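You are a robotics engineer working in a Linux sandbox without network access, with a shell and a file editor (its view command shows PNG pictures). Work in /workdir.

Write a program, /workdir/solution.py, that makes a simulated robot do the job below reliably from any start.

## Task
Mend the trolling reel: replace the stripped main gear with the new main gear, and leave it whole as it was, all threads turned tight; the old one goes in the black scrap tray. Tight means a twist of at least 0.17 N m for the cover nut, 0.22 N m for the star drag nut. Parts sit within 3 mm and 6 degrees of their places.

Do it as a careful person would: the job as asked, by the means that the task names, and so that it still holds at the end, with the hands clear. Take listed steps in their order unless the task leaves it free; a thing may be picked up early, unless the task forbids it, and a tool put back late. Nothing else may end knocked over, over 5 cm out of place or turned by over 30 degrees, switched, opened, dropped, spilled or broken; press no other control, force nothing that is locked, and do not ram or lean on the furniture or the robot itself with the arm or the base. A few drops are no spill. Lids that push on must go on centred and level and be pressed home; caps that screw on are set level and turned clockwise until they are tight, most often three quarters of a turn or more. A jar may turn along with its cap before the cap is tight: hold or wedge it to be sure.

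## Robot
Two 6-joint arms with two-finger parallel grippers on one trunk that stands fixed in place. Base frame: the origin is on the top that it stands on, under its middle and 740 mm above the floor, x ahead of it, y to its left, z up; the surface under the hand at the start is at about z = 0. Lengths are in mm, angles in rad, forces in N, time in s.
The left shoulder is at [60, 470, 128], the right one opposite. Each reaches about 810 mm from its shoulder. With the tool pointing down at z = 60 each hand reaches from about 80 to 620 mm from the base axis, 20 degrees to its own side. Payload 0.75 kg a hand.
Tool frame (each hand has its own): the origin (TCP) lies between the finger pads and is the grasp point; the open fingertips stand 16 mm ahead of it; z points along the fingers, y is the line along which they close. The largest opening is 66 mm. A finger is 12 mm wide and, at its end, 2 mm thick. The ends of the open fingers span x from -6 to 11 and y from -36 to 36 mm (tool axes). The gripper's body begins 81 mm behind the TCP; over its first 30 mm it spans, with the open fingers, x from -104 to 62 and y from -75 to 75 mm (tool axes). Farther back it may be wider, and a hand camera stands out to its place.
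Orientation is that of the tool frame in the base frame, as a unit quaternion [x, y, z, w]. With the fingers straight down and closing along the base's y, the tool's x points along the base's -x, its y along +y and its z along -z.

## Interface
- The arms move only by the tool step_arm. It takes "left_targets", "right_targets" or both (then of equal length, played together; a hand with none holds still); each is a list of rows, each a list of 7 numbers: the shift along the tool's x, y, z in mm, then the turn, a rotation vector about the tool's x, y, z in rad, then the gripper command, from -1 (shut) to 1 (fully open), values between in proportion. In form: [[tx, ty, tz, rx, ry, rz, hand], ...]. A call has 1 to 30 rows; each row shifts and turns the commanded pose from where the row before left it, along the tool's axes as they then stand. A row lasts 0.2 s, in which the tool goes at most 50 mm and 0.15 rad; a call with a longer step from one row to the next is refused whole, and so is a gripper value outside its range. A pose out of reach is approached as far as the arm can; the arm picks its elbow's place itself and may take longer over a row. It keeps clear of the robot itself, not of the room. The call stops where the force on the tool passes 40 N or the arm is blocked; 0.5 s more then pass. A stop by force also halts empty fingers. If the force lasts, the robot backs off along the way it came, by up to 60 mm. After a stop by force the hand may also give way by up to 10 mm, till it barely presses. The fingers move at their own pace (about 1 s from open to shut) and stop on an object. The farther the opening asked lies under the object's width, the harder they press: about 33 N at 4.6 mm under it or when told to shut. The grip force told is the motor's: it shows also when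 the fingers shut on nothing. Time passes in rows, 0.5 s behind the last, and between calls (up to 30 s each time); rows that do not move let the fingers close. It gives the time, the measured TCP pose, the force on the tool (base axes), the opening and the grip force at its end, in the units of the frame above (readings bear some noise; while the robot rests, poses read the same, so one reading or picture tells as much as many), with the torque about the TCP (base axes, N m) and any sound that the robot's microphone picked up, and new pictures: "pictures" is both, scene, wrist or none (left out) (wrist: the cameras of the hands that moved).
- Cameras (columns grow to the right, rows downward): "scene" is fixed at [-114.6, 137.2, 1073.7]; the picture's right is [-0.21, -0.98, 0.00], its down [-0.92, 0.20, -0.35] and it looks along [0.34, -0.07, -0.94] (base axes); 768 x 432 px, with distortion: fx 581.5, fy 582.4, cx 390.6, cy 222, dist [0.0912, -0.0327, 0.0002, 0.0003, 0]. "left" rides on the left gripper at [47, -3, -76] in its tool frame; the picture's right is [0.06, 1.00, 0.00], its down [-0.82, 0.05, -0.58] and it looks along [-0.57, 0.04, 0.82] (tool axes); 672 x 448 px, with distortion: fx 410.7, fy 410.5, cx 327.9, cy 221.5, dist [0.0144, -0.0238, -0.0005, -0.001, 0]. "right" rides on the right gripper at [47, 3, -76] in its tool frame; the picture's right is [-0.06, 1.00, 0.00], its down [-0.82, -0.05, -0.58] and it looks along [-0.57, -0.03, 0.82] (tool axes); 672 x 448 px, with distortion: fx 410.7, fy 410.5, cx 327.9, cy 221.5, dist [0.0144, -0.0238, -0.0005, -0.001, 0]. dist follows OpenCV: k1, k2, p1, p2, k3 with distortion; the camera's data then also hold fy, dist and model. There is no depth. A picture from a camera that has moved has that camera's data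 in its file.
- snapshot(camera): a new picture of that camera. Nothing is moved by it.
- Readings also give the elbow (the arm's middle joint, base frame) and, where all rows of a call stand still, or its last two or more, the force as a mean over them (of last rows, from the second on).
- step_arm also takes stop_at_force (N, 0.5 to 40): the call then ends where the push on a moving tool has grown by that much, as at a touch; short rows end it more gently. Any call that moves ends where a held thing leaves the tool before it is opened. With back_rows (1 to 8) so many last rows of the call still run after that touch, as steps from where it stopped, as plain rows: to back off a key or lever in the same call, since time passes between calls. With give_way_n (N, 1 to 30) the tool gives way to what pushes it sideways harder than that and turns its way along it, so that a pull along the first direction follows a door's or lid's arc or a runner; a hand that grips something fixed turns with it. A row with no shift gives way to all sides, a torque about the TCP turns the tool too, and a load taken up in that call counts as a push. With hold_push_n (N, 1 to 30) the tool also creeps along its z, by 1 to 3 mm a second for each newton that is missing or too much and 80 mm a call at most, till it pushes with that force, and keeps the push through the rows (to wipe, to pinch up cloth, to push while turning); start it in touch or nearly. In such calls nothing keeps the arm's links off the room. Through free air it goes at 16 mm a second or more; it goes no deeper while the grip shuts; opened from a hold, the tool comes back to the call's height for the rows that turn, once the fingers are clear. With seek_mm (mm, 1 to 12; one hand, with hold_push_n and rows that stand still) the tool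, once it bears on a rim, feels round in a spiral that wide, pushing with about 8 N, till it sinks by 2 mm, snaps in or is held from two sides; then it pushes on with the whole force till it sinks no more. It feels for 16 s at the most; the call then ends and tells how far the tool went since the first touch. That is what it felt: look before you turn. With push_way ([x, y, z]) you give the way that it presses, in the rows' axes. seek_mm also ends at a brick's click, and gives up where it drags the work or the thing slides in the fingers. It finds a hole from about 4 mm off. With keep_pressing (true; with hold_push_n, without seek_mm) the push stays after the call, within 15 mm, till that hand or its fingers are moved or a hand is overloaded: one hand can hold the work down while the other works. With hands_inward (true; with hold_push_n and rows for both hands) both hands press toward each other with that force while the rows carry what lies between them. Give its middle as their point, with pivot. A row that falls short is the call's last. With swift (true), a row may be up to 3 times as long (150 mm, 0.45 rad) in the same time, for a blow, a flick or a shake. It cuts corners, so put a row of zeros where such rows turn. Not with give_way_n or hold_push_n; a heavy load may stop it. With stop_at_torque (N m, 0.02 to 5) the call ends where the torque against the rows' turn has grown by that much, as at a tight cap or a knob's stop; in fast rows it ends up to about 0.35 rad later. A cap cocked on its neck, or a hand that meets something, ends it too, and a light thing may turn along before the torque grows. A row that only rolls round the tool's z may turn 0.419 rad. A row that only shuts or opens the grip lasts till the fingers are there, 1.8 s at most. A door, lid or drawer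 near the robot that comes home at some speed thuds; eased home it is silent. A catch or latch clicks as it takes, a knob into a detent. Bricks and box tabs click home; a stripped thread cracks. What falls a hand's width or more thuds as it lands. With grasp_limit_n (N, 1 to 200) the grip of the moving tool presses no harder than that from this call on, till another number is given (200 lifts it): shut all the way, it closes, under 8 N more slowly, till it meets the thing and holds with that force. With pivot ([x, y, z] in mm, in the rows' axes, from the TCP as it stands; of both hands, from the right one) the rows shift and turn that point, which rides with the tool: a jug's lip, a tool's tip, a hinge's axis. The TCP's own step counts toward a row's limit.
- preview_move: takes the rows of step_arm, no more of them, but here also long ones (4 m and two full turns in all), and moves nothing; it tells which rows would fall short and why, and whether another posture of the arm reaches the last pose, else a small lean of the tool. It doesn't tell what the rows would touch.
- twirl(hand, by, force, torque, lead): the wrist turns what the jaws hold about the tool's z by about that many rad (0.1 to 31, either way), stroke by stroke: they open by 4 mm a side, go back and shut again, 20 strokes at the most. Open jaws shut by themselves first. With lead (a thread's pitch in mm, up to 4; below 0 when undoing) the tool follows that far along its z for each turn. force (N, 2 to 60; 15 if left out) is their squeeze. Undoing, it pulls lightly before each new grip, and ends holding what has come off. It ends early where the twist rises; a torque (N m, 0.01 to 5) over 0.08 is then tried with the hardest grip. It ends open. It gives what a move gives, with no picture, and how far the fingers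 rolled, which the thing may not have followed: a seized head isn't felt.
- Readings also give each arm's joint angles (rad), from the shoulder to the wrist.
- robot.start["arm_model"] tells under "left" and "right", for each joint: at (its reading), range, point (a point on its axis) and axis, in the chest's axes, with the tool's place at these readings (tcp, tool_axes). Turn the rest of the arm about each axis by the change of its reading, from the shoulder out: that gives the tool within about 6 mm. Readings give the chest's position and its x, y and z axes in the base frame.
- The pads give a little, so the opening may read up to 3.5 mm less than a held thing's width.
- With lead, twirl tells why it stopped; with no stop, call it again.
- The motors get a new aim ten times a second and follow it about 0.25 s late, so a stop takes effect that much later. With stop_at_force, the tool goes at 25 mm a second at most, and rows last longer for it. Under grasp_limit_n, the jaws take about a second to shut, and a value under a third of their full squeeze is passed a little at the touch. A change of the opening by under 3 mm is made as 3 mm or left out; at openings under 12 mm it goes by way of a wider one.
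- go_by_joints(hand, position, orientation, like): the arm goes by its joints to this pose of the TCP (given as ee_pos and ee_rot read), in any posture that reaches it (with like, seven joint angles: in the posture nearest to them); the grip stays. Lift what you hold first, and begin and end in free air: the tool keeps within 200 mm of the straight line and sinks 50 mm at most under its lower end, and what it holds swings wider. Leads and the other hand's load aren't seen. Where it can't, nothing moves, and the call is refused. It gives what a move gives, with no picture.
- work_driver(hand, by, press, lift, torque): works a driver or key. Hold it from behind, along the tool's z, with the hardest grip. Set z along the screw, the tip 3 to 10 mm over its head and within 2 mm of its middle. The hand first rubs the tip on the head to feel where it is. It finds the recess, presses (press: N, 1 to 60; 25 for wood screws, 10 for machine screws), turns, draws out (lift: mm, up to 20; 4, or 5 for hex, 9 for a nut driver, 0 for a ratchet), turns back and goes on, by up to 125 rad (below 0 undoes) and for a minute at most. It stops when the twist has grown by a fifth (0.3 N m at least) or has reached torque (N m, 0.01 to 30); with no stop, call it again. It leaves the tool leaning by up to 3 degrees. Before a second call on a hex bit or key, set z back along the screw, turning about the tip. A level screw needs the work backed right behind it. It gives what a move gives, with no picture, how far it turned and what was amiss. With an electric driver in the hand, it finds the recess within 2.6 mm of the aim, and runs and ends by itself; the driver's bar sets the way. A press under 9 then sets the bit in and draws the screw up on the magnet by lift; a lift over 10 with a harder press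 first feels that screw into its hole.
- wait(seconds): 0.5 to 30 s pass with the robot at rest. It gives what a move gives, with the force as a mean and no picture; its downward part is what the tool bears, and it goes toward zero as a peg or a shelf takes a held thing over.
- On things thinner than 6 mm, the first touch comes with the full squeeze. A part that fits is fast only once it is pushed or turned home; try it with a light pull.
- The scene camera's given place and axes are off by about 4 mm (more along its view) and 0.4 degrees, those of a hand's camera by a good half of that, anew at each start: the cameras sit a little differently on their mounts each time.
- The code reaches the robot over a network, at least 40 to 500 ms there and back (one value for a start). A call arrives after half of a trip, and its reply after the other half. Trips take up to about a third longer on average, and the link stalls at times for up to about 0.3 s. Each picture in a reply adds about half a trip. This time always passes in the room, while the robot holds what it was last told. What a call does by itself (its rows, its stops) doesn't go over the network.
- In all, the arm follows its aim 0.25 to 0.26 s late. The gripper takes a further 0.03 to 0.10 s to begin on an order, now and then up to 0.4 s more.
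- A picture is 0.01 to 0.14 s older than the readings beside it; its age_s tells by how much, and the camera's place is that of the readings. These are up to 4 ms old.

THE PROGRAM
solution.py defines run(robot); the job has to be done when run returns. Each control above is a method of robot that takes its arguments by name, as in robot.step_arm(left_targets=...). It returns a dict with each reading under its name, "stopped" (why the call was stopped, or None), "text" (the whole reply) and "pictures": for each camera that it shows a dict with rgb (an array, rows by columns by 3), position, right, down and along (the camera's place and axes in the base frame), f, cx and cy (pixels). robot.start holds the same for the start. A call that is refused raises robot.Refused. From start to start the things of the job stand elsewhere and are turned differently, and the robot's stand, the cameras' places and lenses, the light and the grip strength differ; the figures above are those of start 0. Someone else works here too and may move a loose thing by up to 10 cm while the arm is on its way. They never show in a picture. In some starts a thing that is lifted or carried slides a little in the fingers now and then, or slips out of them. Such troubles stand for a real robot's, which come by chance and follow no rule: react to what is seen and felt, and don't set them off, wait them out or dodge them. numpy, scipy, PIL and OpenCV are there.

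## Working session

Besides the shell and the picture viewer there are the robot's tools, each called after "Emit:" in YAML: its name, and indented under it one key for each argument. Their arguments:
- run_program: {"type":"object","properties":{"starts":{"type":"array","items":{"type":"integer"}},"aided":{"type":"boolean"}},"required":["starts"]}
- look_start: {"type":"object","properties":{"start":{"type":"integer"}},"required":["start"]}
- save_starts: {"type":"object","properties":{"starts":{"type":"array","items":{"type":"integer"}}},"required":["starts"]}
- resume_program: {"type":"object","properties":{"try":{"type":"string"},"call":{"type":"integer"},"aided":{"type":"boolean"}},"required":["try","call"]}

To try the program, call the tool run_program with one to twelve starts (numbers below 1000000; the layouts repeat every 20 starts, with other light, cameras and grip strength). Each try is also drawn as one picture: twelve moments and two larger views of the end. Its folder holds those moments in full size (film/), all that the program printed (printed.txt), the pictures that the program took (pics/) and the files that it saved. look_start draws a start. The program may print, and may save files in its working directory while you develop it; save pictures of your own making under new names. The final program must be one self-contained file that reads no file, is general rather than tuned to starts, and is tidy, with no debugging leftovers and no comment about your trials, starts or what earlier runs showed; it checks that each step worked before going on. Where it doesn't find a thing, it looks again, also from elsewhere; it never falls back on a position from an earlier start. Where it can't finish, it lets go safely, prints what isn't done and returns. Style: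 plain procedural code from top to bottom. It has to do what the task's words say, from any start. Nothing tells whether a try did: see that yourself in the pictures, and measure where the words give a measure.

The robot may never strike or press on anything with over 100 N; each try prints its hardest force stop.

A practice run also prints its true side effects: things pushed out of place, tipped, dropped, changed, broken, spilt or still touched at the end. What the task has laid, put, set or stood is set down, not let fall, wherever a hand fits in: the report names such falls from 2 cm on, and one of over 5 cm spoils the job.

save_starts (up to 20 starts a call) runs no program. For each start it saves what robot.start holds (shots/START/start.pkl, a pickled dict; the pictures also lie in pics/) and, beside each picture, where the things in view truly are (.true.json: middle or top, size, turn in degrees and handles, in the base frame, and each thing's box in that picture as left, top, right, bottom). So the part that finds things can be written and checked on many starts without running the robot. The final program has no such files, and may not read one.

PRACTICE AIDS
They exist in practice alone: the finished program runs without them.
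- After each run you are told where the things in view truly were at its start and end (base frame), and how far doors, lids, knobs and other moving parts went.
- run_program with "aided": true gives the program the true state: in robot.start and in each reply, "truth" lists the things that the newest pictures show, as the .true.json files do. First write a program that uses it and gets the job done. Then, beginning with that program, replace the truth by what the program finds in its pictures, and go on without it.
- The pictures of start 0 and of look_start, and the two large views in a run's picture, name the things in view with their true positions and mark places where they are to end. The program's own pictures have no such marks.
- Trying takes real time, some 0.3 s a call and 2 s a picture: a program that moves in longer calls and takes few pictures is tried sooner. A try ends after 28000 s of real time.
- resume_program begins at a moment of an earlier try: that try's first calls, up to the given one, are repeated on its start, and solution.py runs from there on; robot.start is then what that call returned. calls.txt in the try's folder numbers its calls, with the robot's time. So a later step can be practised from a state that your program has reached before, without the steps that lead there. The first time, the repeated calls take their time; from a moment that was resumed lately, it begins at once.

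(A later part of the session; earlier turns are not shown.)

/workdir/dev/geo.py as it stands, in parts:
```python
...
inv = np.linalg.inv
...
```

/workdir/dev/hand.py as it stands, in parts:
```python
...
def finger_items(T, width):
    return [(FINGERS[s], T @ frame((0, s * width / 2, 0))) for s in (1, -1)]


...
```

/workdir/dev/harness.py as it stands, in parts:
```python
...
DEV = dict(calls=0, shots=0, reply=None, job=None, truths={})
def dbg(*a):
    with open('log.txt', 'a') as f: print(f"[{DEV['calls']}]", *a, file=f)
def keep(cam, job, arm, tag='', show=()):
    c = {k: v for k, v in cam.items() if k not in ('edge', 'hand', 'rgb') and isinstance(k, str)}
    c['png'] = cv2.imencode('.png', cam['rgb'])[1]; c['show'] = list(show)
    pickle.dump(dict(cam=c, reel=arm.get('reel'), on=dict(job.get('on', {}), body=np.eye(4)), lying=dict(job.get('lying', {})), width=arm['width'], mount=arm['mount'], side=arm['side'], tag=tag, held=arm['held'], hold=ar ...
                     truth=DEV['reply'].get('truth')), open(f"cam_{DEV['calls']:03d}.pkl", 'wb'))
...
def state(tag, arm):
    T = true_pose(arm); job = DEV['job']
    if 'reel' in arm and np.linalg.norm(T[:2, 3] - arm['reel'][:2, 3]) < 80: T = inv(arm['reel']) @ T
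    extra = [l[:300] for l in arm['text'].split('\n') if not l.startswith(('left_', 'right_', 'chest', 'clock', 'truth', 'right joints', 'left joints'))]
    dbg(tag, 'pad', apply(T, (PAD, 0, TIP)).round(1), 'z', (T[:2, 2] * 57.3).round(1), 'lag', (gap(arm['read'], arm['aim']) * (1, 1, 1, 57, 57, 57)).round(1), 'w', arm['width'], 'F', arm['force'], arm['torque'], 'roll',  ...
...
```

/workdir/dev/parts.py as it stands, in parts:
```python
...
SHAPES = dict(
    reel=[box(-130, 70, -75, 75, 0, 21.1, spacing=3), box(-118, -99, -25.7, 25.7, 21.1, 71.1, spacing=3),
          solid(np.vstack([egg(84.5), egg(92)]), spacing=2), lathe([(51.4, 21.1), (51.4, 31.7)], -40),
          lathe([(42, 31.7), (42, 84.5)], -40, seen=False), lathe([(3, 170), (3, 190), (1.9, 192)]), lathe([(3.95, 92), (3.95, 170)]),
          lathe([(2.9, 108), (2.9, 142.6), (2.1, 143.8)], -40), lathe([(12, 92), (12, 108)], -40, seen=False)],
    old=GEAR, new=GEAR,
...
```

```bash
cd /workdir/dev; cat work.py; cat vw.py lg.sh ck.sh
```

```text
from find import *


# ---------------------------------------------------------------- picking up and setting down

def shut_on(robot, arm, name, P, width):
    """Grips the part that is at P where it is that wide. Gives its pose in the tool's frame."""
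    set_grip(robot, arm, 0)
    state('grip ' + name, arm)  #D
    if not -4 < arm['width'] - width < (11 if name == 'star' else 4):
        raise Trouble('the fingers have missed the ' + TITLES[name])
    hold = inv(true_pose(arm)) @ P
    pinch = apply(inv(hold), (PAD, 0, TIP - 4.5))
    axis = (0, 0, pinch[2]) if abs(pinch[0]) < 25 else (np.sign(pinch[0]) * 46.5, 0, pinch[2])
    hold[1, 3] -= apply(hold, axis)[1]
    arm['span'] = min(width, arm['width'])
    anchor(robot, arm)
    return hold


def open_up(robot, arm):
    anchor(robot, arm)
    arm['held'] = None
    set_grip(robot, arm, max(arm['grip'], arm['opening']))


def pick_up(robot, job, arm, name):
    """Picks up a part that lies about. Tells whether it is held from straight above."""
    arm['grip'] = OPEN
    for _ in range(3):
        grip = choose_grip(job, arm, name)
        if grip is None:
            raise Trouble('the hand has no room to take the ' + TITLES[name])
        job['lying'][name], G = grip['P'], grip['G']
        dbg('GRIP', arm['side'], name, grip['straight'], 'lean', np.degrees(np.arcsin(-(grip['P'] @ G)[2, 0])).round(), grip['opening'])  #D
        arm['grip'] = arm['opening'] = grip['opening']
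        travel(robot, job, arm, backed(grip['P'] @ G, 55))
        if see_lying(robot, job, arm, name, 30) < 8:
            break
    move(robot, arm, backed(job['lying'][name] @ G, 22), 1.5, 15)
    see_lying(robot, job, arm, name, 6)
    move(robot, arm, job['lying'][name] @ G, 0.9, 6)
    arm['hold'], arm['held'] = shut_on(robot, arm, name, job['lying'].pop(name), grip['width']), name
    rise(robot, arm, 4, 2)
    move(robot, arm, backed(wanted(arm), 20 if grip['straight'] else 50), pace=6)
    return grip['straight']


def set_down(robot, job, arm, T, spot):
    """Lowers the held part onto spot with the hand turned like T, feeling for the table, and lets go of it there."""
    name = arm['held']
    travel(robot, job, arm, raised(T, 40))
    see_held(robot, arm)
    move(robot, arm, raised(placing(arm, T, spot), 36), 3)
    height = 36
    while height > -14 and not step_down(robot, arm, 7 if height > 13 else 2.5):
        height = bounds(SHAPES[name], true_pose(arm) @ arm['hold'])[0][2] - spot[2]
    dbg('set', name, round(height, 1))  #D
    if not -14 < height < 13:
        job['barred'].append(([lathe([(15, 0), (15, 30)], seen=False)], frame(spot)))
        raise Trouble('the %s does not come to rest on the table' % TITLES[name])
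    job['lying'][name] = settled(name, true_pose(arm) @ arm['hold'])
    open_up(robot, arm)
    move(robot, arm, backed(wanted(arm), 45), pace=10)
    see_lying(robot, job, arm, name, 15)


def lay_aside(robot, job, arm):
    """Sets the held part down on a free place. The left hand takes it to where the right one reaches."""
    spot = PARTS[arm['held']]['spot'] if arm is job['right'] else np.array([apply(arm['reel'], (-30, 0, 0))[0] + 130, 0, 0])
    set_down(robot, job, arm, *choose_place(job, arm, spot, 240, 7))


# ---------------------------------------------------------------- taking parts off the reel

STAR_PLAY = 41.0


def reach_for(robot, job, arm, name, turn=0.0):
    """Brings the open fingers round a part that is on the reel."""
    def goal():
        seated(job, name)
        return arm['reel'] @ job['on'][name] @ grasp(name, turn)

    arm['grip'] = OPEN
    travel(robot, job, arm, raised(goal(), max(22, 226 - goal()[2, 3])))
    check_reel(robot, job, arm, name)
    arm['grip'] = arm['opening'] = PARTS[name]['opening']
    move(robot, arm, raised(goal(), 16), 1.5, 20)
    see_reel(robot, job, arm, name)
    move(robot, arm, goal(), 1.0, 5)
    state('at ' + name, arm)  #D


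def draw_off(robot, job, arm, name, hold):
    """Lifts a gripped part off its shaft."""
    arm['held'], arm['hold'] = name, hold
    del job['on'][name]
    rise(robot, arm, 14, 3)
    state('drawn', arm)  #D
    rise_to(robot, arm, over_reel(job, arm), 8)
    see_held(robot, arm)


def pull_off(robot, job, arm, name):
    reach_for(robot, job, arm, name)
    draw_off(robot, job, arm, name, shut_on(robot, arm, name, arm['reel'] @ job['on'][name], PARTS[name]['width']))


def stroke_of(job, arm, name, way):
    """The hand's turn against a nut at which a stroke begins, and the stroke's length. way: 1 to do up, -1 to undo."""
    if name == 'nut':
        return way * 0.9 - yaw_of(job['on'].get(name, frame())), 1.8
    notch = PARTS[name]['period']
    wrist = way * wrap(bearing(arm, arm['reel'][:3, 3]) - heading_of(arm['reel'] @ job['on'].get(name, frame()) @ grasp(name)))
    back = np.floor((2.7 + wrist) / notch) * notch
    return way * back, 2.7 - wrist + back


def regrip(robot, job, arm, name, by, way, sight):
    """Lets go of a nut that has turned clockwise by that much and goes back for the next stroke. Gives that stroke's length."""
    seat = PARTS[name]['seat']
    P = job['on'][name] @ frame((0, 0, -PITCH * by / TURN), -by if name == 'star' else 0)
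    P[2, 3] = np.clip(P[2, 3], seat[2, 3], seat[2, 3] + THREAD)
    job['on'][name] = P
    turn, stroke = stroke_of(job, arm, name, way)
    set_grip(robot, arm, PARTS[name]['opening'])
    roll(robot, arm, wrap(bearing(arm, (arm['reel'] @ P)[:3, 3]) - heading_of(arm['reel'] @ P @ grasp(name, turn))) - arm['goal'][5])
    if sight:
        check_reel(robot, job, arm, name)
    move(robot, arm, arm['reel'] @ job['on'][name] @ grasp(name, turn), 1.3)
    return stroke


def engage(robot, job, arm, name, firm):
    """Closes on a nut for a stroke. The star is driven with some play unless it must be held firmly."""
    P = arm['reel'] @ job['on'][name]
    if firm or name != 'star':
        return shut_on(robot, arm, name, P, PARTS[name]['width'])
    set_grip(robot, arm, STAR_PLAY)
    return inv(wanted(arm)) @ P


def unscrew(robot, job, arm, name):
    """Turns a nut off its thread, pulling lightly over the last turn, and lifts it off once it comes free."""
    turn, stroke = stroke_of(job, arm, name, -1)
    reach_for(robot, job, arm, name, turn)
    left = (PARTS[name]['seat'][2, 3] + THREAD - job['on'][name][2, 3]) / PITCH * TURN
    for n in range(45):
        pull = left < 1
        hold = engage(robot, job, arm, name, pull)
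        z, wrist = arm['read'][2, 3], arm['q'][5]
        if pull:
            screw(robot, arm, hold, -1.6, 3, stop_at_torque=0.9, hold_push_n=2, push_way=[0, 0, -1])
            anchor(robot, arm)
        else:
            screw(robot, arm, hold, -stroke, stop_at_torque=0.9)
        by = arm['q'][5] - wrist
        left += by
        state('roll %.2f' % (left / TURN), arm)  #D
        if pull and arm['read'][2, 3] > z + 4 - PITCH * by / TURN:
            return draw_off(robot, job, arm, name, hold)
        if left < -3 * TURN:
            break
        stroke = regrip(robot, job, arm, name, by, -1, name == 'star' or n % 3 == 2)
    raise Trouble('the %s does not come off' % TITLES[name])


def fetch(robot, job, name):
    """Gets a part into the right hand, held from straight above, wherever and however it is."""
    right = job['right']
    for _ in range(6):
        if name not in job['on'] and name not in job['lying']:
            locate(robot, job, name)
        if name in job['on']:
            take_turn(robot, job, right)
            return (unscrew if PARTS[name]['tight'] else pull_off)(robot, job, right, name)
        arm = arm_for(job, job['lying'][name][:3, 3])
        if choose_grip(job, arm, name) is None:
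            arm = other_arm(job, arm)
        take_turn(robot, job, arm)
        if pick_up(robot, job, arm, name) and arm is right:
            return None
        lay_aside(robot, job, arm)
    raise Trouble('the %s can not be stood up' % TITLES[name])


# ---------------------------------------------------------------- putting parts on the reel

def seek(robot, arm):
    """Lets the held part feel round on what it has caught on."""
    anchor(robot, arm)
    play(robot, arm, [arm['aim']] * 3, hold_push_n=4, seek_mm=3)
    state('SEEK', arm)  #D
    anchor(robot, arm)


def slide_on(robot, job, arm, turn, stop):
    """Threads the held part on its shaft and lowers it until it rests, at about the height stop."""
    def goal(z):
        return arm['reel'] @ frame((*PARTS[name]['seat'][:2, 3], z), turn) @ inv(arm['hold'])

    def height():
        return (inv(arm['reel']) @ true_pose(arm) @ arm['hold'])[2, 3]

    name = arm['held']
    tip = shaft_top(name) - (38 if name == 'cover' else 0)
    travel(robot, job, arm, raised(goal(0), over_reel(job, arm) + 8 - goal(0)[2, 3]))
    for _ in range(3):
        move(robot, arm, goal(tip + 14), 1.5, 10)
        see_held(robot, arm)
        if name not in ('new', 'cover'):  # these two hide the reel
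            see_reel(robot, job, arm, moved=1.0)
        move(robot, arm, goal(tip + 3), 0.6, 3)
        state('over tip', arm)  #D
        for _ in range(4):
            while not step_down(robot, arm, 2 if height() > tip - 3 else 7 if height() > stop + 12 else 2.5):
                if height() < stop - 9:
                    raise Trouble('the %s has passed its shaft' % TITLES[name])
            if height() > stop + 2.5:
                see_held(robot, arm)
            dbg('rests', name, round(height() - stop, 1))  #D
            if height() < stop + 2.5:
                return
            seek(robot, arm)
        if height() < tip - 4:
            return
        rise(robot, arm, 10, 4)
    raise Trouble('the %s does not go on' % TITLES[name])


def leave(robot, job, arm, name):
    """Opens the fingers, draws back and checks that the part sits in its place."""
    open_up(robot, arm)
    rise(robot, arm, 20, 6)
    rise_to(robot, arm, 226, 15)
    set_grip(robot, arm, OPEN)
    check_reel(robot, job, arm, name)
    if not seated(job, name):
        raise Trouble('the %s is not down in its place' % TITLES[name])
    if name == 'crank' and abs(wrap(yaw_of(job['on'][name]), np.pi)) > 0.06:
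        raise Trouble('the crank sits askew')


def press_home(robot, arm):
    for _ in range(12):
        if arm['snapped'] or not follow(robot, arm, [raised(wanted(arm), -2)]):
            break
        state('press', arm)  #D


def put_on(robot, job, arm, name):
    seat, arm['snapped'] = PARTS[name]['seat'], False
    slide_on(robot, job, arm, 0, seat[2, 3] + (name == 'cap'))
    if name == 'cap':
        press_home(robot, arm)
    job['on'][name] = seat
    leave(robot, job, arm, name)
    if name == 'cap' and not arm['snapped']:
        raise Trouble('the crank cap has not snapped home')


def tighten(robot, arm, hold, aim, running):
    """Turns on in small steps until the twist beyond the running one reaches aim, or the pads slip. Gives the twist reached."""
    twists = []
    for _ in range(12):
        screw(robot, arm, hold, 0.05)
        state('tight', arm)  #D
        twists.append(arm['torque'][2] - running)
        if sum(t > aim for t in twists) == 2:
            break
    return sorted(twists)[-2]


def screw_on(robot, job, arm, name):
    """Sets a nut on its thread, runs it down until the twist rises, and tightens it."""
    seat, (needed, aim) = PARTS[name]['seat'], PARTS[name]['tight']
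    turn, stroke = stroke_of(job, arm, name, 1)
    slide_on(robot, job, arm, turn, seat[2, 3] + THREAD)
    job['on'][name], hold, arm['held'] = raised(seat, THREAD) @ frame(yaw=turn if name == 'star' else 0), arm['hold'], None
    anchor(robot, arm)
    turned, running, reached, snug = 0.0, [], [], False
    for n in range(45):
        starting, wrist = job['on'][name][2, 3] > seat[2, 3] + THREAD - 1, arm['q'][5]
        if snug:
            reached.append(tighten(robot, arm, hold, aim, np.median(running or [0.05])))
            snug = reached[-1] > 0.1
        elif screw(robot, arm, hold, stroke, stop_at_torque=0.15, **(dict(hold_push_n=2) if starting else {})):
            running.append(arm['torque'][2])
        else:
            snug = True
        if starting:
            anchor(robot, arm)
        by = arm['q'][5] - wrist
        turned += by
        state('roll %.2f %s' % (turned / TURN, np.round(reached, 2)), arm)  #D
        if snug and reached and (reached[-1] > 0.85 * aim or sum(t > 0.1 for t in reached) == 3) or turned > 12 * TURN:
            break
        stroke = regrip(robot, job, arm, name, by, 1, snug or name == 'star' or n % 3 == 2)
        hold = engage(robot, job, arm, name, snug or job['on'][name][2, 3] > seat[2, 3] + THREAD - 1)
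    job['on'][name] = job['on'][name] @ frame(yaw=-by if name == 'star' else 0)
    leave(robot, job, arm, name)
    dbg('TIGHT', name, np.round(reached, 2), round(turned / TURN, 2))  #D
    if max(reached, default=0) < needed or turned < 4 * TURN:
        raise Trouble('the %s is not tight' % TITLES[name])
import sys,pickle,glob,argparse
from util import *
from see import *
from mont import mont
def last(): return sorted(glob.glob('/workdir/runs/*'))[-1]
def rundir(r): return last() if r is None else (glob.glob(f'/workdir/runs/{r}')+glob.glob(f'/workdir/runs/{r}*'))[0]
def cam_of(r,n):
    d=pickle.load(open(f'{rundir(r)}/cam_{int(n):03d}.pkl','rb'))
    if 'png' in d['cam']: d['cam']['rgb']=cv2.imdecode(d['cam']['png'],1)
    return d
if __name__=='__main__':
    p=argparse.ArgumentParser();p.add_argument('n',nargs='*');p.add_argument('-r');p.add_argument('-c',type=int,default=2);p.add_argument('-s',type=float,default=1);p.add_argument('-o',action='store_true');p.add_argument('-k',type=int,nargs=4);p.add_argument('-g',type=float,default=1)
    a=p.parse_args(); ims=[]
    for n in a.n or [f.split('_')[-1][:-4] for f in sorted(glob.glob(rundir(a.r)+'/cam_*.pkl'))]:
        r,n=n.split(':') if ':' in n else (a.r,n)
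        d=cam_of(r,n); c=d['cam']; items=[]
        if a.o:
            R=c.get('reel',inv(c['T'])@d['reel'])
            items=[(SHAPES[k],R@T) for k,T in d['on'].items()]+[(SHAPES[k],T) for k,T in c.get('show',())]
        H,W=c['rgb'].shape[:2]
        crop=None if a.k is None else (W-a.k[2],H-a.k[3],W-a.k[0],H-a.k[1])
        im=overlay(c,items,a.s,others=finger_items(inv(d['mount']),d['width']),crop=crop,gamma=a.g)
        im=np.ascontiguousarray(im); cv2.putText(im,f"{n} {d['tag']}",(4,14),0,0.5,(0,255,255),1); ims.append(im)
    mont(ims,'/workdir/v/a.png',a.c)
#!/bin/bash
cd /workdir; d=runs/$1; [ -n "$1" -a -d "$d" ] || d=$(ls -d runs/$1* | tail -1)
sed -e "s/stops so far.*//" -e 's/(the readings are from after the stop); //' -e 's/the commanded pose is now the measured one/REBASED/' -e 's/  */ /g' -e 's/\[ /[/g' -e 's/ \]/]/g' $d/log.txt
#!/bin/bash
# ck.sh RUN CALL : appends the saved state to the practice build
python3 - "$@" <<'P'
import sys,glob,base64,zlib
f=glob.glob(f'/workdir/runs/{sys.argv[1]}*/ck_{int(sys.argv[2]):04d}.pkl')[0]
open('/workdir/solution.py','a').write('\nSAVED = %r\n'%base64.b64encode(zlib.compress(open(f,'rb').read())))
P
```

```bash
cd /workdir/dev
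cat > b.sh <<'E'
#!/bin/bash
cd /workdir/dev; ./build.sh geo.py kin.py hand.py parts.py ctl.py see.py plan.py find.py work.py harness.py ${MAIN:-main.py} $EXTRA; [ -n "$1" ] && ./ck.sh $1 $2; python3 -m py_compile ../solution.py
E
python3 - <<'E'
s=open('harness.py').read()
s=s.replace("def dbg(*a):","""NAMES = dict(cap='crank cap', crank='reel crank', star='star drag nut', sleeve='spacer sleeve', nut='cover nut', cover='side cover', drum='drag drum', old='stripped main gear', new='new main gear', tray='black scrap tray')
def skip(job, k): return k < job.get('done', 0)
def dbg(*a):""")
s=s.replace("on=dict(job.get('on', {}), body=np.eye(4))","on=dict(job.get('on', {}), reel=np.eye(4))")
s=s.replace("if 'reel' in arm and np","if arm['reel'] is not None and np")
open('harness.py','w').write(s)
s=open('vw.py').read()
s=s.replace("""            R=c.get('reel',inv(c['T'])@d['reel'])
            items=[(SHAPES[k],R@T) for k,T in d['on'].items()]+[(SHAPES[k],T) for k,T in c.get('show',())]
""","""            items=[(SHAPES[k],T) for k,T in c.get('show',())]
            if d['reel'] is not None: items+=[(SHAPES[k],inv(c['T'])@d['reel']@T) for k,T in d['on'].items()]
""").replace("others=finger_items(inv(d['mount']),d['width'])","others=finger_items(inv(d['mount']),d['width']) if W<700 else ()")
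open('vw.py','w').write(s)
E
cat util.py; ./b.sh; python3 -m pyflakes ../solution.py 2>&1 | head; grep -n "def mont" -A16 mont.py
```

```text
import json,cv2,numpy as np,glob,pickle
from geo import *
np.set_printoptions(precision=2, suppress=True, linewidth=170)
def load(f):
    f=f[:-4] if f.endswith('.png') else f
    c=json.load(open(f+'.json')); c['rgb']=cv2.imread(f+'.png')[:,:,::-1].copy(); c['name']=f
    c.setdefault('fy',c['f']); c.setdefault('dist',[0]*5)
    return c
def overlay(cam,items,scale=2,rot=True,others=(),crop=None,gamma=1.0):
    im=cam['rgb'][:,:,::-1]
    if gamma!=1: im=(255*(im/255.)**gamma).astype(np.uint8)
    im=cv2.resize(im,None,fx=scale,fy=scale,interpolation=cv2.INTER_CUBIC)
    cols=[(0,255,255),(255,0,255),(255,255,0),(0,128,255),(0,255,0),(255,255,255)]
    for i,(s,T) in enumerate(items):
        p,_=visible_edges(cam,s,T,list(items[:i])+list(items[i+1:])+list(others))
        for u in project(cam,apply(T,p)):
            x,y=np.round((u+.5)*scale-.5).astype(int)
            if scale>=3: cv2.circle(im,(x,y),1,cols[i%6],-1)
            else: im[y,x]=cols[i%6]
    if crop is not None:
        x0,y0,x1,y1=[int(c*scale) for c in crop]; im=im[max(y0,0):y1,max(x0,0):x1]
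    return cv2.rotate(im,cv2.ROTATE_180) if rot else im
def pose(r,h):
    T=np.eye(4); T[:3,:3]=Rot.from_quat(r[h+'_ee_rot']).as_matrix(); T[:3,3]=r[h+'_ee_pos']; return T
def calib_run(d):
    log=pickle.load(open(d+'/log.pkl','rb'))
    files=sorted(f for f in glob.glob(d+'/pics/*.png') if not f.split('/')[-1].startswith('000'))
    skip={1,37,39,41,43,45,47,49,51,53,55,56}
    idx=[i for i in range(1,len(log)) if i not in {1}|set(range(38,56,2))|{56}]
    assert len(idx)==len(files),(len(idx),len(files))
    out=[]
    for i,f in zip(idx,files):
        c=load(f); c['r']=log[i]; c['side']=log[i]['h']; c['tool']=pose(log[i],c['side']); c['w']=log[i][c['side']+'_grip_width']
        c['q']=np.array(log[i][c['side']+'_joint angles'])[[0,1,3,4,5,6]]
        out.append(c)
    return log,out
python3.13: No module named pyflakes
2:def mont(files,out,cols=2,rot=False,scale=1.0):
3-    ims=[]
4-    for f in files:
5-        i=cv2.imread(f) if isinstance(f,str) else f
6-        if rot: i=cv2.rotate(i,cv2.ROTATE_180)
7-        i=cv2.resize(i,None,fx=scale,fy=scale,interpolation=cv2.INTER_AREA if scale<1 else cv2.INTER_CUBIC)
8-        if isinstance(f,str): cv2.putText(i,f.split('/')[-1][:-4],(4,14),0,0.5,(0,255,255),1)
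9-        ims.append(i)
10-    H=max(i.shape[0] for i in ims);W=max(i.shape[1] for i in ims)
11-    ims=[cv2.copyMakeBorder(i,0,H-i.shape[0],0,W-i.shape[1],0) for i in ims]
12-    while len(ims)%cols: ims.append(np.zeros_like(ims[0]))
13-    cv2.imwrite(out,np.vstack([np.hstack(ims[k:k+cols]) for k in range(0,len(ims),cols)]))
14-if __name__=='__main__':
15-    import argparse
16-    p=argparse.ArgumentParser();p.add_argument('files',nargs='+');p.add_argument('-o',default='v/a.png');p.add_argument('-c',type=int,default=2);p.add_argument('-r',action='store_true');p.add_argument('-s',type=float,default=1)
17-    a=p.parse_args();mont(a.files,a.o,a.c,a.r,a.s)
```

Emit:
run_program:
  starts: [0,3]
  aided: true

```text
start 0: the program ran to its end; ended at 2229 s after 1387 calls; force stops 0; side effects: none; picture: runs/029_start0/film.png
truly, at the start (base frame, mm): trolling reel middle [218.0, -14.0, 96.0], turned -55.0 degrees; new main gear middle [213.0, 205.0, 13.0], turned -97.0 degrees; side cover middle [219.0, -16.0, 117.0], turned -55.0 degrees; reel crank middle [236.0, -38.0, 187.0], turned -55.0 degrees; cover nut middle [213.0, -6.0, 142.0], turned -55.0 degrees; star drag nut middle [236.0, -38.0, 164.0], turned -55.0 degrees; crank cap middle [236.0, -38.0, 189.0], turned -55.0 degrees; black scrap tray top [200.0, -279.0, 4.0], turned -89.0 degrees; gear change leaflet middle [523.0, -143.0, 133.0], turned -87.0 degrees; black scrap tray middle [200.0, -279.0, 15.0], turned -89.0 degrees; decoy motor middle [530.0, 340.0, 27.0], turned 102.0 degrees; white spares tray middle [213.0, 205.0, 8.0], turned -97.0 degrees
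truly, at the end (base frame, mm): trolling reel middle [217.0, -19.0, 96.0], turned -55.0 degrees; new main gear middle [235.0, -43.0, 105.0], turned -174.0 degrees; side cover middle [218.0, -20.0, 117.0], turned -55.0 degrees; reel crank middle [234.0, -43.0, 187.0], turned -55.0 degrees; cover nut middle [211.0, -10.0, 143.0], turned -150.0 degrees; star drag nut middle [234.0, -43.0, 164.0], turned 51.0 degrees; crank cap middle [234.0, -43.0, 189.0], turned -53.0 degrees; stripped main gear middle [200.0, -279.0, 13.0], turned -134.0 degrees; black scrap tray top [200.0, -279.0, 4.0], turned -89.0 degrees; black scrap tray middle [200.0, -279.0, 15.0], turned -89.0 degrees; decoy motor middle [530.0, 340.0, 27.0], turned 102.0 degrees; white spares tray middle [213.0, 205.0, 8.0], turned -97.0 degrees; gear change leaflet middle [523.0, -143.0, 133.0], turned -87.0 degrees
Mishap: the scrap tray is not where it was.
Mishap: the scrap tray is not where it was.
Mishap: the scrap tray is not where it was.
Mishap: the side cover is not where it was.
Mishap: the crank has slipped from the fingers.
The reel is mended.

start 3: the program ran to its end; ended at 1924 s after 1388 calls; force stops 0; side effects: none; picture: runs/029_start3/film.png
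truly, at the start (base frame, mm): trolling reel middle [166.0, 41.0, 96.0], turned -98.0 degrees; new main gear middle [143.0, 267.0, 13.0], turned -99.0 degrees; side cover middle [165.0, 39.0, 117.0], turned -98.0 degrees; spacer sleeve middle [162.0, 11.0, 150.0], turned -98.0 degrees; reel crank middle [162.0, 11.0, 187.0], turned -98.0 degrees; cover nut middle [167.0, 51.0, 142.0], turned -98.0 degrees; star drag nut middle [162.0, 11.0, 164.0], turned -98.0 degrees; crank cap middle [162.0, 11.0, 189.0], turned -98.0 degrees; black scrap tray top [172.0, -240.0, 4.0], turned -96.0 degrees; gear change leaflet middle [462.0, -72.0, 133.0], turned -95.0 degrees; black scrap tray middle [172.0, -240.0, 15.0], turned -96.0 degrees; white spares tray middle [143.0, 267.0, 8.0], turned -99.0 degrees
truly, at the end (base frame, mm): trolling reel middle [166.0, 41.0, 96.0], turned -97.0 degrees; new main gear middle [162.0, 12.0, 105.0], turned -128.0 degrees; side cover middle [166.0, 38.0, 117.0], turned -97.0 degrees; spacer sleeve middle [162.0, 11.0, 150.0], turned -95.0 degrees; reel crank middle [162.0, 11.0, 187.0], turned -97.0 degrees; cover nut middle [167.0, 51.0, 143.0], turned -136.0 degrees; star drag nut middle [162.0, 11.0, 164.0], turned -6.0 degrees; crank cap middle [162.0, 11.0, 189.0], turned -99.0 degrees; stripped main gear middle [175.0, -242.0, 13.0], turned -112.0 degrees; black scrap tray top [172.0, -242.0, 4.0], turned -96.0 degrees; decoy motor middle [480.0, 390.0, 27.0], turned 102.0 degrees; white spares tray middle [143.0, 267.0, 8.0], turned -99.0 degrees; black scrap tray middle [172.0, -242.0, 15.0], turned -96.0 degrees
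Mishap: the crank has slipped from the fingers.
Mishap: the crank is not where it was.
Mishap: the crank is not where it was.
Mishap: the cover nut has slipped from the fingers.
The reel is mended.
```

```bash
cd /workdir/dev; ./lg.sh 029_start0 | grep -E "search|LOCATED|TROUBLE|checkpoint|GRIP|errors|TIGHT|HEARD|part |mount" | cut -c1-230
```

```text
[0] mount left 0.86 [-0.56 0.13 -0.2 0. 0. -0.]
[0] mount right 0.86 [-1.76 2.04 1.84 -0. 0. -0.]
[3] search reel 0.43 [240. -36. -0.] 0; 0.43 [240. -36. -0.] 0; 0.43 [240. -36. -0.] 0; 0.43 [240. -36. -0.] 0; cpu 37
[13] errors [0.31 0.19 -0.36 -2.42 0.55 0.11] [0. -0.07 -0.33] [240.21 -43.29 -0.14]
[15] search tray 0.45 [203. -277. 0.] 0; 0.45 [203. -277. -0.] 0; 0.44 [203. -277. 0.] 0; 0.44 [203. -277. -0.] 0; cpu 40
[17] search tray 0.37 [205. -285. -0.] 6; 0.36 [204. -285. -1.] 6; 0.35 [203. -285. -1.] 2; 0.33 [205. -284. -3.] 4; cpu 40
[17] LOCATED tray [205. -285.1 -0.14] [-0.11 -0.05 0.99] truth ([200.0, -279.0, 15.0], -89.0, 0)
[17] == checkpoint survey reel call 17 cpu 40
[27] HEARD heard: pop
[45] part cap 0.84 [0.33 -0.18 0.3 -0.03 0.03 0.24] [239.69 -549.28 -1.2]
[45] == checkpoint take_off cap call 45 cpu 42
[78] part crank 0.83 [0.46 -0.17 -0.1 -0.05 0.08 -0.05] [283.81 -623.8 -2.62]
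[78] == checkpoint take_off crank call 78 cpu 43
[166] part star 0.82 [1.46 -12.88 -1.65 -0.17 0.31 -0.85] [272.2 -477.43 -2.24]
[166] == checkpoint take_off star call 166 cpu 47
[197] part sleeve 0.86 [0.23 0.13 -1.26 -0.03 -0.04 0.42] [286.92 -549.5 -2.24]
[197] == checkpoint take_off sleeve call 197 cpu 49
[383] part nut 0.78 [0.66 -0.4 -0.77 0.04 0.09 0.15] [337.83 -548.92 -0.98]
[383] == checkpoint take_off nut call 383 cpu 52
[417] part cover 0.84 [-0.88 -4.16 -0.41 -0.03 0.14 -0.53] [431.18 -620.81 -2.24]
[417] == checkpoint take_off cover call 417 cpu 53
[452] part drum 0.86 [-0.02 -0.14 -0.03 0.01 -0.09 -0.18] [342.11 -465.59 -1.85]
[452] == checkpoint take_off drum call 452 cpu 55
[469] part tray 0.62 [-3.14 1.59 1.38 0.23 0.12 3.71] [201.87 -283.51 1.24]
[485] part old 0.87 [-0.15 -0.15 -0.46 0.04 0.01 0.76] [200.08 -285.08 2.93]
[486] part tray 0.6 [-0.27 0.12 0.37 -0.63 0.76 -0.03] [201.6 -283.39 1.62]
[486] TROUBLE the scrap tray is not where it was [202.45 -282.55 75.34]
[500] search tray 0.03 [60. -87. -8.] 7; 0.03 [60. -87. -7.] 7; 0.03 [60. -87. -7.] 6; 0.03 [120. -46. 1.] 4; cpu 57
[502] search tray 0.24 [203. -284. 1.] 2; 0.23 [204. -285. 1.] 2; 0.23 [203. -285. 3.] 2; 0.23 [204. -285. 2.] 2; cpu 59
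[504] search tray 0.39 [204. -284. -3.] 6; 0.38 [204. -283. -5.] 4; 0.38 [205. -284. -1.] 6; 0.37 [204. -283. -4.] 5; cpu 60
[504] LOCATED tray [204.14 -283.59 -2.65] [-0.1 -0.06 0.99] truth ([200.0, -279.0, 15.0], -89.0, 0)
[504] GRIP right old True lean -0.0 42.0
[506] part old 0.87 [0.24 -0.08 -0.1 0.03 0.01 0.03] [200.32 -285.16 2.83]
[509] part old 0.86 [-0.08 0.55 0.09 0.07 0. 1.84] [200.24 -284.61 2.92]
[516] part tray 0.6 [0.87 3.21 -0.12 -0.29 -0.25 1.34] [205.01 -280.38 -2.77]
[516] TROUBLE the scrap tray is not where it was [206.81 -280.44 87.33]
[539] part old 0.82 [0.46 -1.58 -0.59 0.08 0.09 -1.03] [417.41 -481.87 -2.72]
[547] search tray 0.04 [60. -87. -7.] 7; 0.03 [60. -87. -7.] 7; 0.02 [43. -106. -0.] 8; 0.00 [53. -86. 0.] 5; cpu 62
[549] search tray 0.29 [205. -285. 2.] 1; 0.29 [203. -285. 1.] 2; 0.28 [205. -285. 1.] 3; 0.25 [203. -285. 1.] 2; cpu 64
[551] search tray 0.40 [204. -284. -3.] 6; 0.39 [204. -284. -2.] 6; 0.37 [205. -285. -1.] 6; 0.37 [204. -284. -3.] 5; cpu 64
[551] LOCATED tray [203.71 -283.57 -3.09] [-0.09 -0.06 0.99] truth ([200.0, -279.0, 15.0], -89.0, 0)
[551] GRIP right old True lean -0.0 42.0
[553] part old 0.82 [0.08 -0.31 -0.42 0.08 0.04 -0.06] [417.49 -482.18 -3.13]
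[557] part old 0.81 [0.04 0.34 0.53 0.11 0.08 0.24] [417.53 -481.84 -2.6]
[566] part tray 0.61 [1.47 4.05 -0.41 -0.61 -0.24 1.2] [205.18 -279.51 -3.5]
[566] TROUBLE the scrap tray is not where it was [204.61 -283.39 87.26]
[591] part old 0.8 [0.33 -0.04 -0.64 0.08 0.12 0.18] [419.32 -480.22 -3.27]
[600] search tray 0.03 [42. -95. 0.] 10; 0.02 [106. -44. 6.] 5; 0.02 [66. -97. 1.] 15; 0.02 [43. -107. -1.] 8; cpu 67
[602] search tray 0.32 [202. -284. 1.] 3; 0.32 [202. -285. 2.] 2; 0.30 [202. -284. 1.] 3; 0.30 [203. -285. 1.] 3; cpu 68
[604] search tray 0.39 [202. -283. -2.] 5; 0.38 [203. -283. -4.] 6; 0.37 [203. -283. -4.] 5; 0.36 [205. -284. -0.] 5; cpu 69
[604] LOCATED tray [202.41 -283.45 -2.17] [0.07 -0.06 1.] truth ([200.0, -279.0, 15.0], -89.0, 0)
[604] GRIP right old True lean -0.0 42.0
[606] part old 0.82 [0.13 0.12 -0.26 0.07 0.1 0.39] [419.45 -480.1 -3.53]
[610] part old 0.81 [-0.3 0.11 0.59 0.09 0.11 0.01] [419.15 -479.98 -2.95]
[618] part tray 0.64 [1.57 2.76 0.65 0.38 -0.17 -0.6] [203.98 -280.68 -1.52]
[633] part old 0.87 [-0.01 -0.26 -0.25 0.02 0.03 -0.43] [201.47 -283.25 2.66]
[634] part tray 0.63 [-0.06 -0.06 0.32 0.23 -0.09 -0.04] [203.92 -280.74 -1.2]
[634] == checkpoint scrap old call 634 cpu 70
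[637] search new 0.62 [215. 208. 18.] 178; 0.59 [219. 209. 0.] 2; 0.25 [219. 207. 28.] 94; 0.22 [219. 211. 27.] 92; cpu 74
[647] errors [0.15 -0.38 -0.4 -0.4 -1.75 -0.18] [-0.03 -0.01 0.33] [240.37 -38.76 -0.97]
[650] search new 0.43 [213. 205. 8.] 3; 0.42 [213. 205. 8.] 3; 0.41 [210. 206. 21.] 172; 0.40 [210. 206. 21.] 172; cpu 76
[650] LOCATED new [213.39 204.83 7.63] [-0.06 0.01 1.] truth ([213.0, 205.0, 13.0], -97.0, 0)
[650] GRIP left new True lean -0.0 42.0
[652] part new 0.8 [5.6 -0.61 -1.85 -0.04 0.01 0.01] [218.99 204.22 5.78]
[655] part new 0.81 [1.23 -0.56 -1.34 -0.02 0.05 0.26] [220.22 203.66 4.44]
[679] part new 0.82 [-0.91 0.46 0.24 -0.04 0.07 -0.26] [367.45 0.76 1.12]
[681] GRIP right new True lean -0.0 42.0
[684] part new 0.85 [-3.43 -5.69 -1.24 -0.02 -0.02 0.06] [364.02 -4.94 -0.13]
[688] part new 0.84 [-0.22 0.4 -0.39 -0.07 -0.01 0.31] [363.81 -4.54 -0.52]
[733] == checkpoint put_back new call 733 cpu 78
[733] GRIP right drum True lean -0.0 54.0
[737] part drum 0.87 [0.3 0.03 -0.19 0.01 -0.1 0.67] [342.41 -465.56 -2.04]
[740] part drum 0.86 [-0.12 0.27 0.69 0.01 -0.15 -0.44] [342.29 -465.3 -1.36]
[777] == checkpoint put_back drum call 777 cpu 79
[777] GRIP right cover True lean -0.0 53
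[780] part cover 0.06 [5.27 -23.69 -0.34 0.01 -0. -4.82] [436.44 -644.5 -2.58]
[780] TROUBLE the side cover is not where it was [431.75 -623.15 107.21]
[795] search cover 0.56 [415. -699. -3.] 0; 0.56 [415. -699. -3.] 0; 0.55 [415. -699. -3.] 0; 0.55 [415. -699. -3.] 0; cpu 83
[797] search cover 0.57 [415. -697. -5.] 0; 0.55 [415. -697. -4.] 0; 0.55 [415. -697. -4.] 0; 0.55 [415. -697. -4.] 0; cpu 84
[797] LOCATED cover [415.4 -696.97 -4.7] [0.01 0. 1.] truth ([427.0, -665.0, 25.0], -108.0, 0)
[797] GRIP right cover True lean -0.0 53
[799] part cover 0.84 [0.16 1.21 2.05 0.03 0.15 -0.5] [415.55 -695.76 -2.65]
[803] part cover 0.8 [0.11 0.3 0.53 -0.02 0.16 -0.06] [415.66 -695.45 -2.12]
[839] == checkpoint put_back cover call 839 cpu 85
[839] GRIP right nut True lean -0.0 33.0
[842] part nut 0.77 [0.8 0.06 -0.12 0.05 0.06 0.12] [338.63 -548.85 -1.1]
[845] part nut 0.77 [-0.21 0.21 0.2 0.05 0.04 -0.01] [338.42 -548.64 -0.9]
[1018] STOP pad [-41.3 0.4 146.] z [-0.2 0.5] lag [-1.4 -1.4 11.4 2.7 -1.7 35.9] w 22.6 F [1.3 5. 4.3] [-0.17 -0.11 -0.19] roll -1.18 stopped in row 6 (right hand): the torque grew by the amount asked; REBASED
[1018] roll 6.09 [] pad [-41.3 0.4 146.] z [-0.2 0.5] lag [0. 0. 0. 0. 0. 0.] w 22.6 F [1.3 5. 4.3] [-0.17 -0.11 -0.19] roll -1.18 stopped in row 6 (right hand): the torque grew by the amount asked; REBASED
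[1042] TIGHT nut [0.3] 6.16
[1042] == checkpoint put_back nut call 1042 cpu 88
[1042] GRIP right sleeve True lean -0.0 34.0
[1046] part sleeve 0.86 [2.02 -0.81 -0.34 -0.03 -0.01 -0.64] [288.94 -550.31 -2.59]
[1050] part sleeve 0.85 [0.13 0.2 0.31 -0.06 -0.07 -0.76] [289.06 -550.1 -2.28]
[1087] == checkpoint put_back sleeve call 1087 cpu 89
[1087] GRIP right star True lean -0.0 66.0
[1091] part star 0.82 [2.65 -0.29 1.26 -0.06 0.35 0.58] [274.85 -477.72 -0.98]
[1094] part star 0.82 [-0.05 0.44 0.34 -0.15 0.42 -0.06] [274.8 -477.28 -0.64]
[1174] STOP pad [-0.6 -0.3 162.6] z [0.3 -0.2] lag [2.6 -6.3 6.2 4.4 -3.8 103.4] w 41.0 F [1.2 3.8 1.9] [-0.13 0. -0.02] roll -0.84 stopped in row 16 (right hand): the torque grew by the amount asked; REBASED
[1174] roll 6.05 [] pad [-0.6 -0.3 162.6] z [0.3 -0.2] lag [0. 0. 0. 0. 0. 0.] w 41.0 F [1.2 3.8 1.9] [-0.13 0. -0.02] roll -0.84 stopped in row 16 (right hand): the torque grew by the amount asked; REBASED
[1192] TIGHT star [0.42] 6.07
[1192] == checkpoint put_back star call 1192 cpu 94
[1192] GRIP right crank True lean -0.0 38
[1196] part crank 0.83 [2.02 -1.62 0.31 -0.06 0.07 0.91] [285.84 -625.42 -2.31]
[1199] part crank 0.82 [0.14 0.21 0.49 -0.08 0.12 0.04] [285.98 -625.21 -1.82]
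[1204] TROUBLE the crank has slipped from the fingers [286.83 -629.05 41.05]
[1219] search crank 0.54 [284. -630. 11.] 90; 0.54 [284. -630. 11.] 90; 0.29 [279. -626. 12.] 90; 0.29 [277. -638. 12.] 93; cpu 99
[1221] search crank 0.52 [284. -628. 15.] 101; 0.51 [283. -628. 15.] 101; 0.51 [283. -628. 14.] 100; 0.51 [283. -628. 15.] 100; cpu 100
[1221] LOCATED crank [283.57 -628.43 14.64] [-0.55 -0.81 -0.2] truth ([276.0, -637.0, 11.0], 146.0, 93)
[1221] GRIP right crank False lean -32.0 36
[1225] part crank 0.76 [1.19 2.78 -4.91 -8.17 4.16 0.11] [284.76 -625.65 9.73]
[1229] part crank 0.83 [0.93 -0.23 3.8 4.88 -4.29 -0.17] [285.69 -625.88 13.53]
[1252] part crank 0.82 [1.43 3.86 -3. -1.3 1.35 0.1] [275.82 -634.69 13.52]
[1252] GRIP right crank False lean -35.0 36
[1258] part crank 0.81 [0.75 0.87 -0.76 0.95 -1.35 -0.18] [276.57 -633.82 12.76]
[1260] part crank 0.82 [0.08 0.14 -0.09 0.05 0.12 0.15] [276.65 -633.68 12.67]
[1284] part crank 0.83 [-0.67 3.64 0.27 0.09 -0.09 0.34] [283.09 -621.88 -0.67]
[1284] GRIP right crank True lean -0.0 38
[1289] part crank 0.82 [-2.32 -2.02 -1.41 -0.01 0.09 -0.28] [280.77 -623.9 -2.08]
[1292] part crank 0.83 [0.44 0.6 -0.14 0.04 0.05 -0.02] [281.21 -623.3 -2.22]
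[1330] == checkpoint put_back crank call 1330 cpu 104
[1330] GRIP right cap True lean -0.0 34.0
[1335] part cap 0.84 [1.93 -1.22 0.69 -0.02 0.05 -0.93] [241.62 -550.51 -0.51]
[1339] part cap 0.84 [-0.03 0.63 0.19 -0.04 0.06 0.59] [241.59 -549.87 -0.32]
[1370] HEARD heard: snap
[1376] == checkpoint put_back cap call 1376 cpu 105
```

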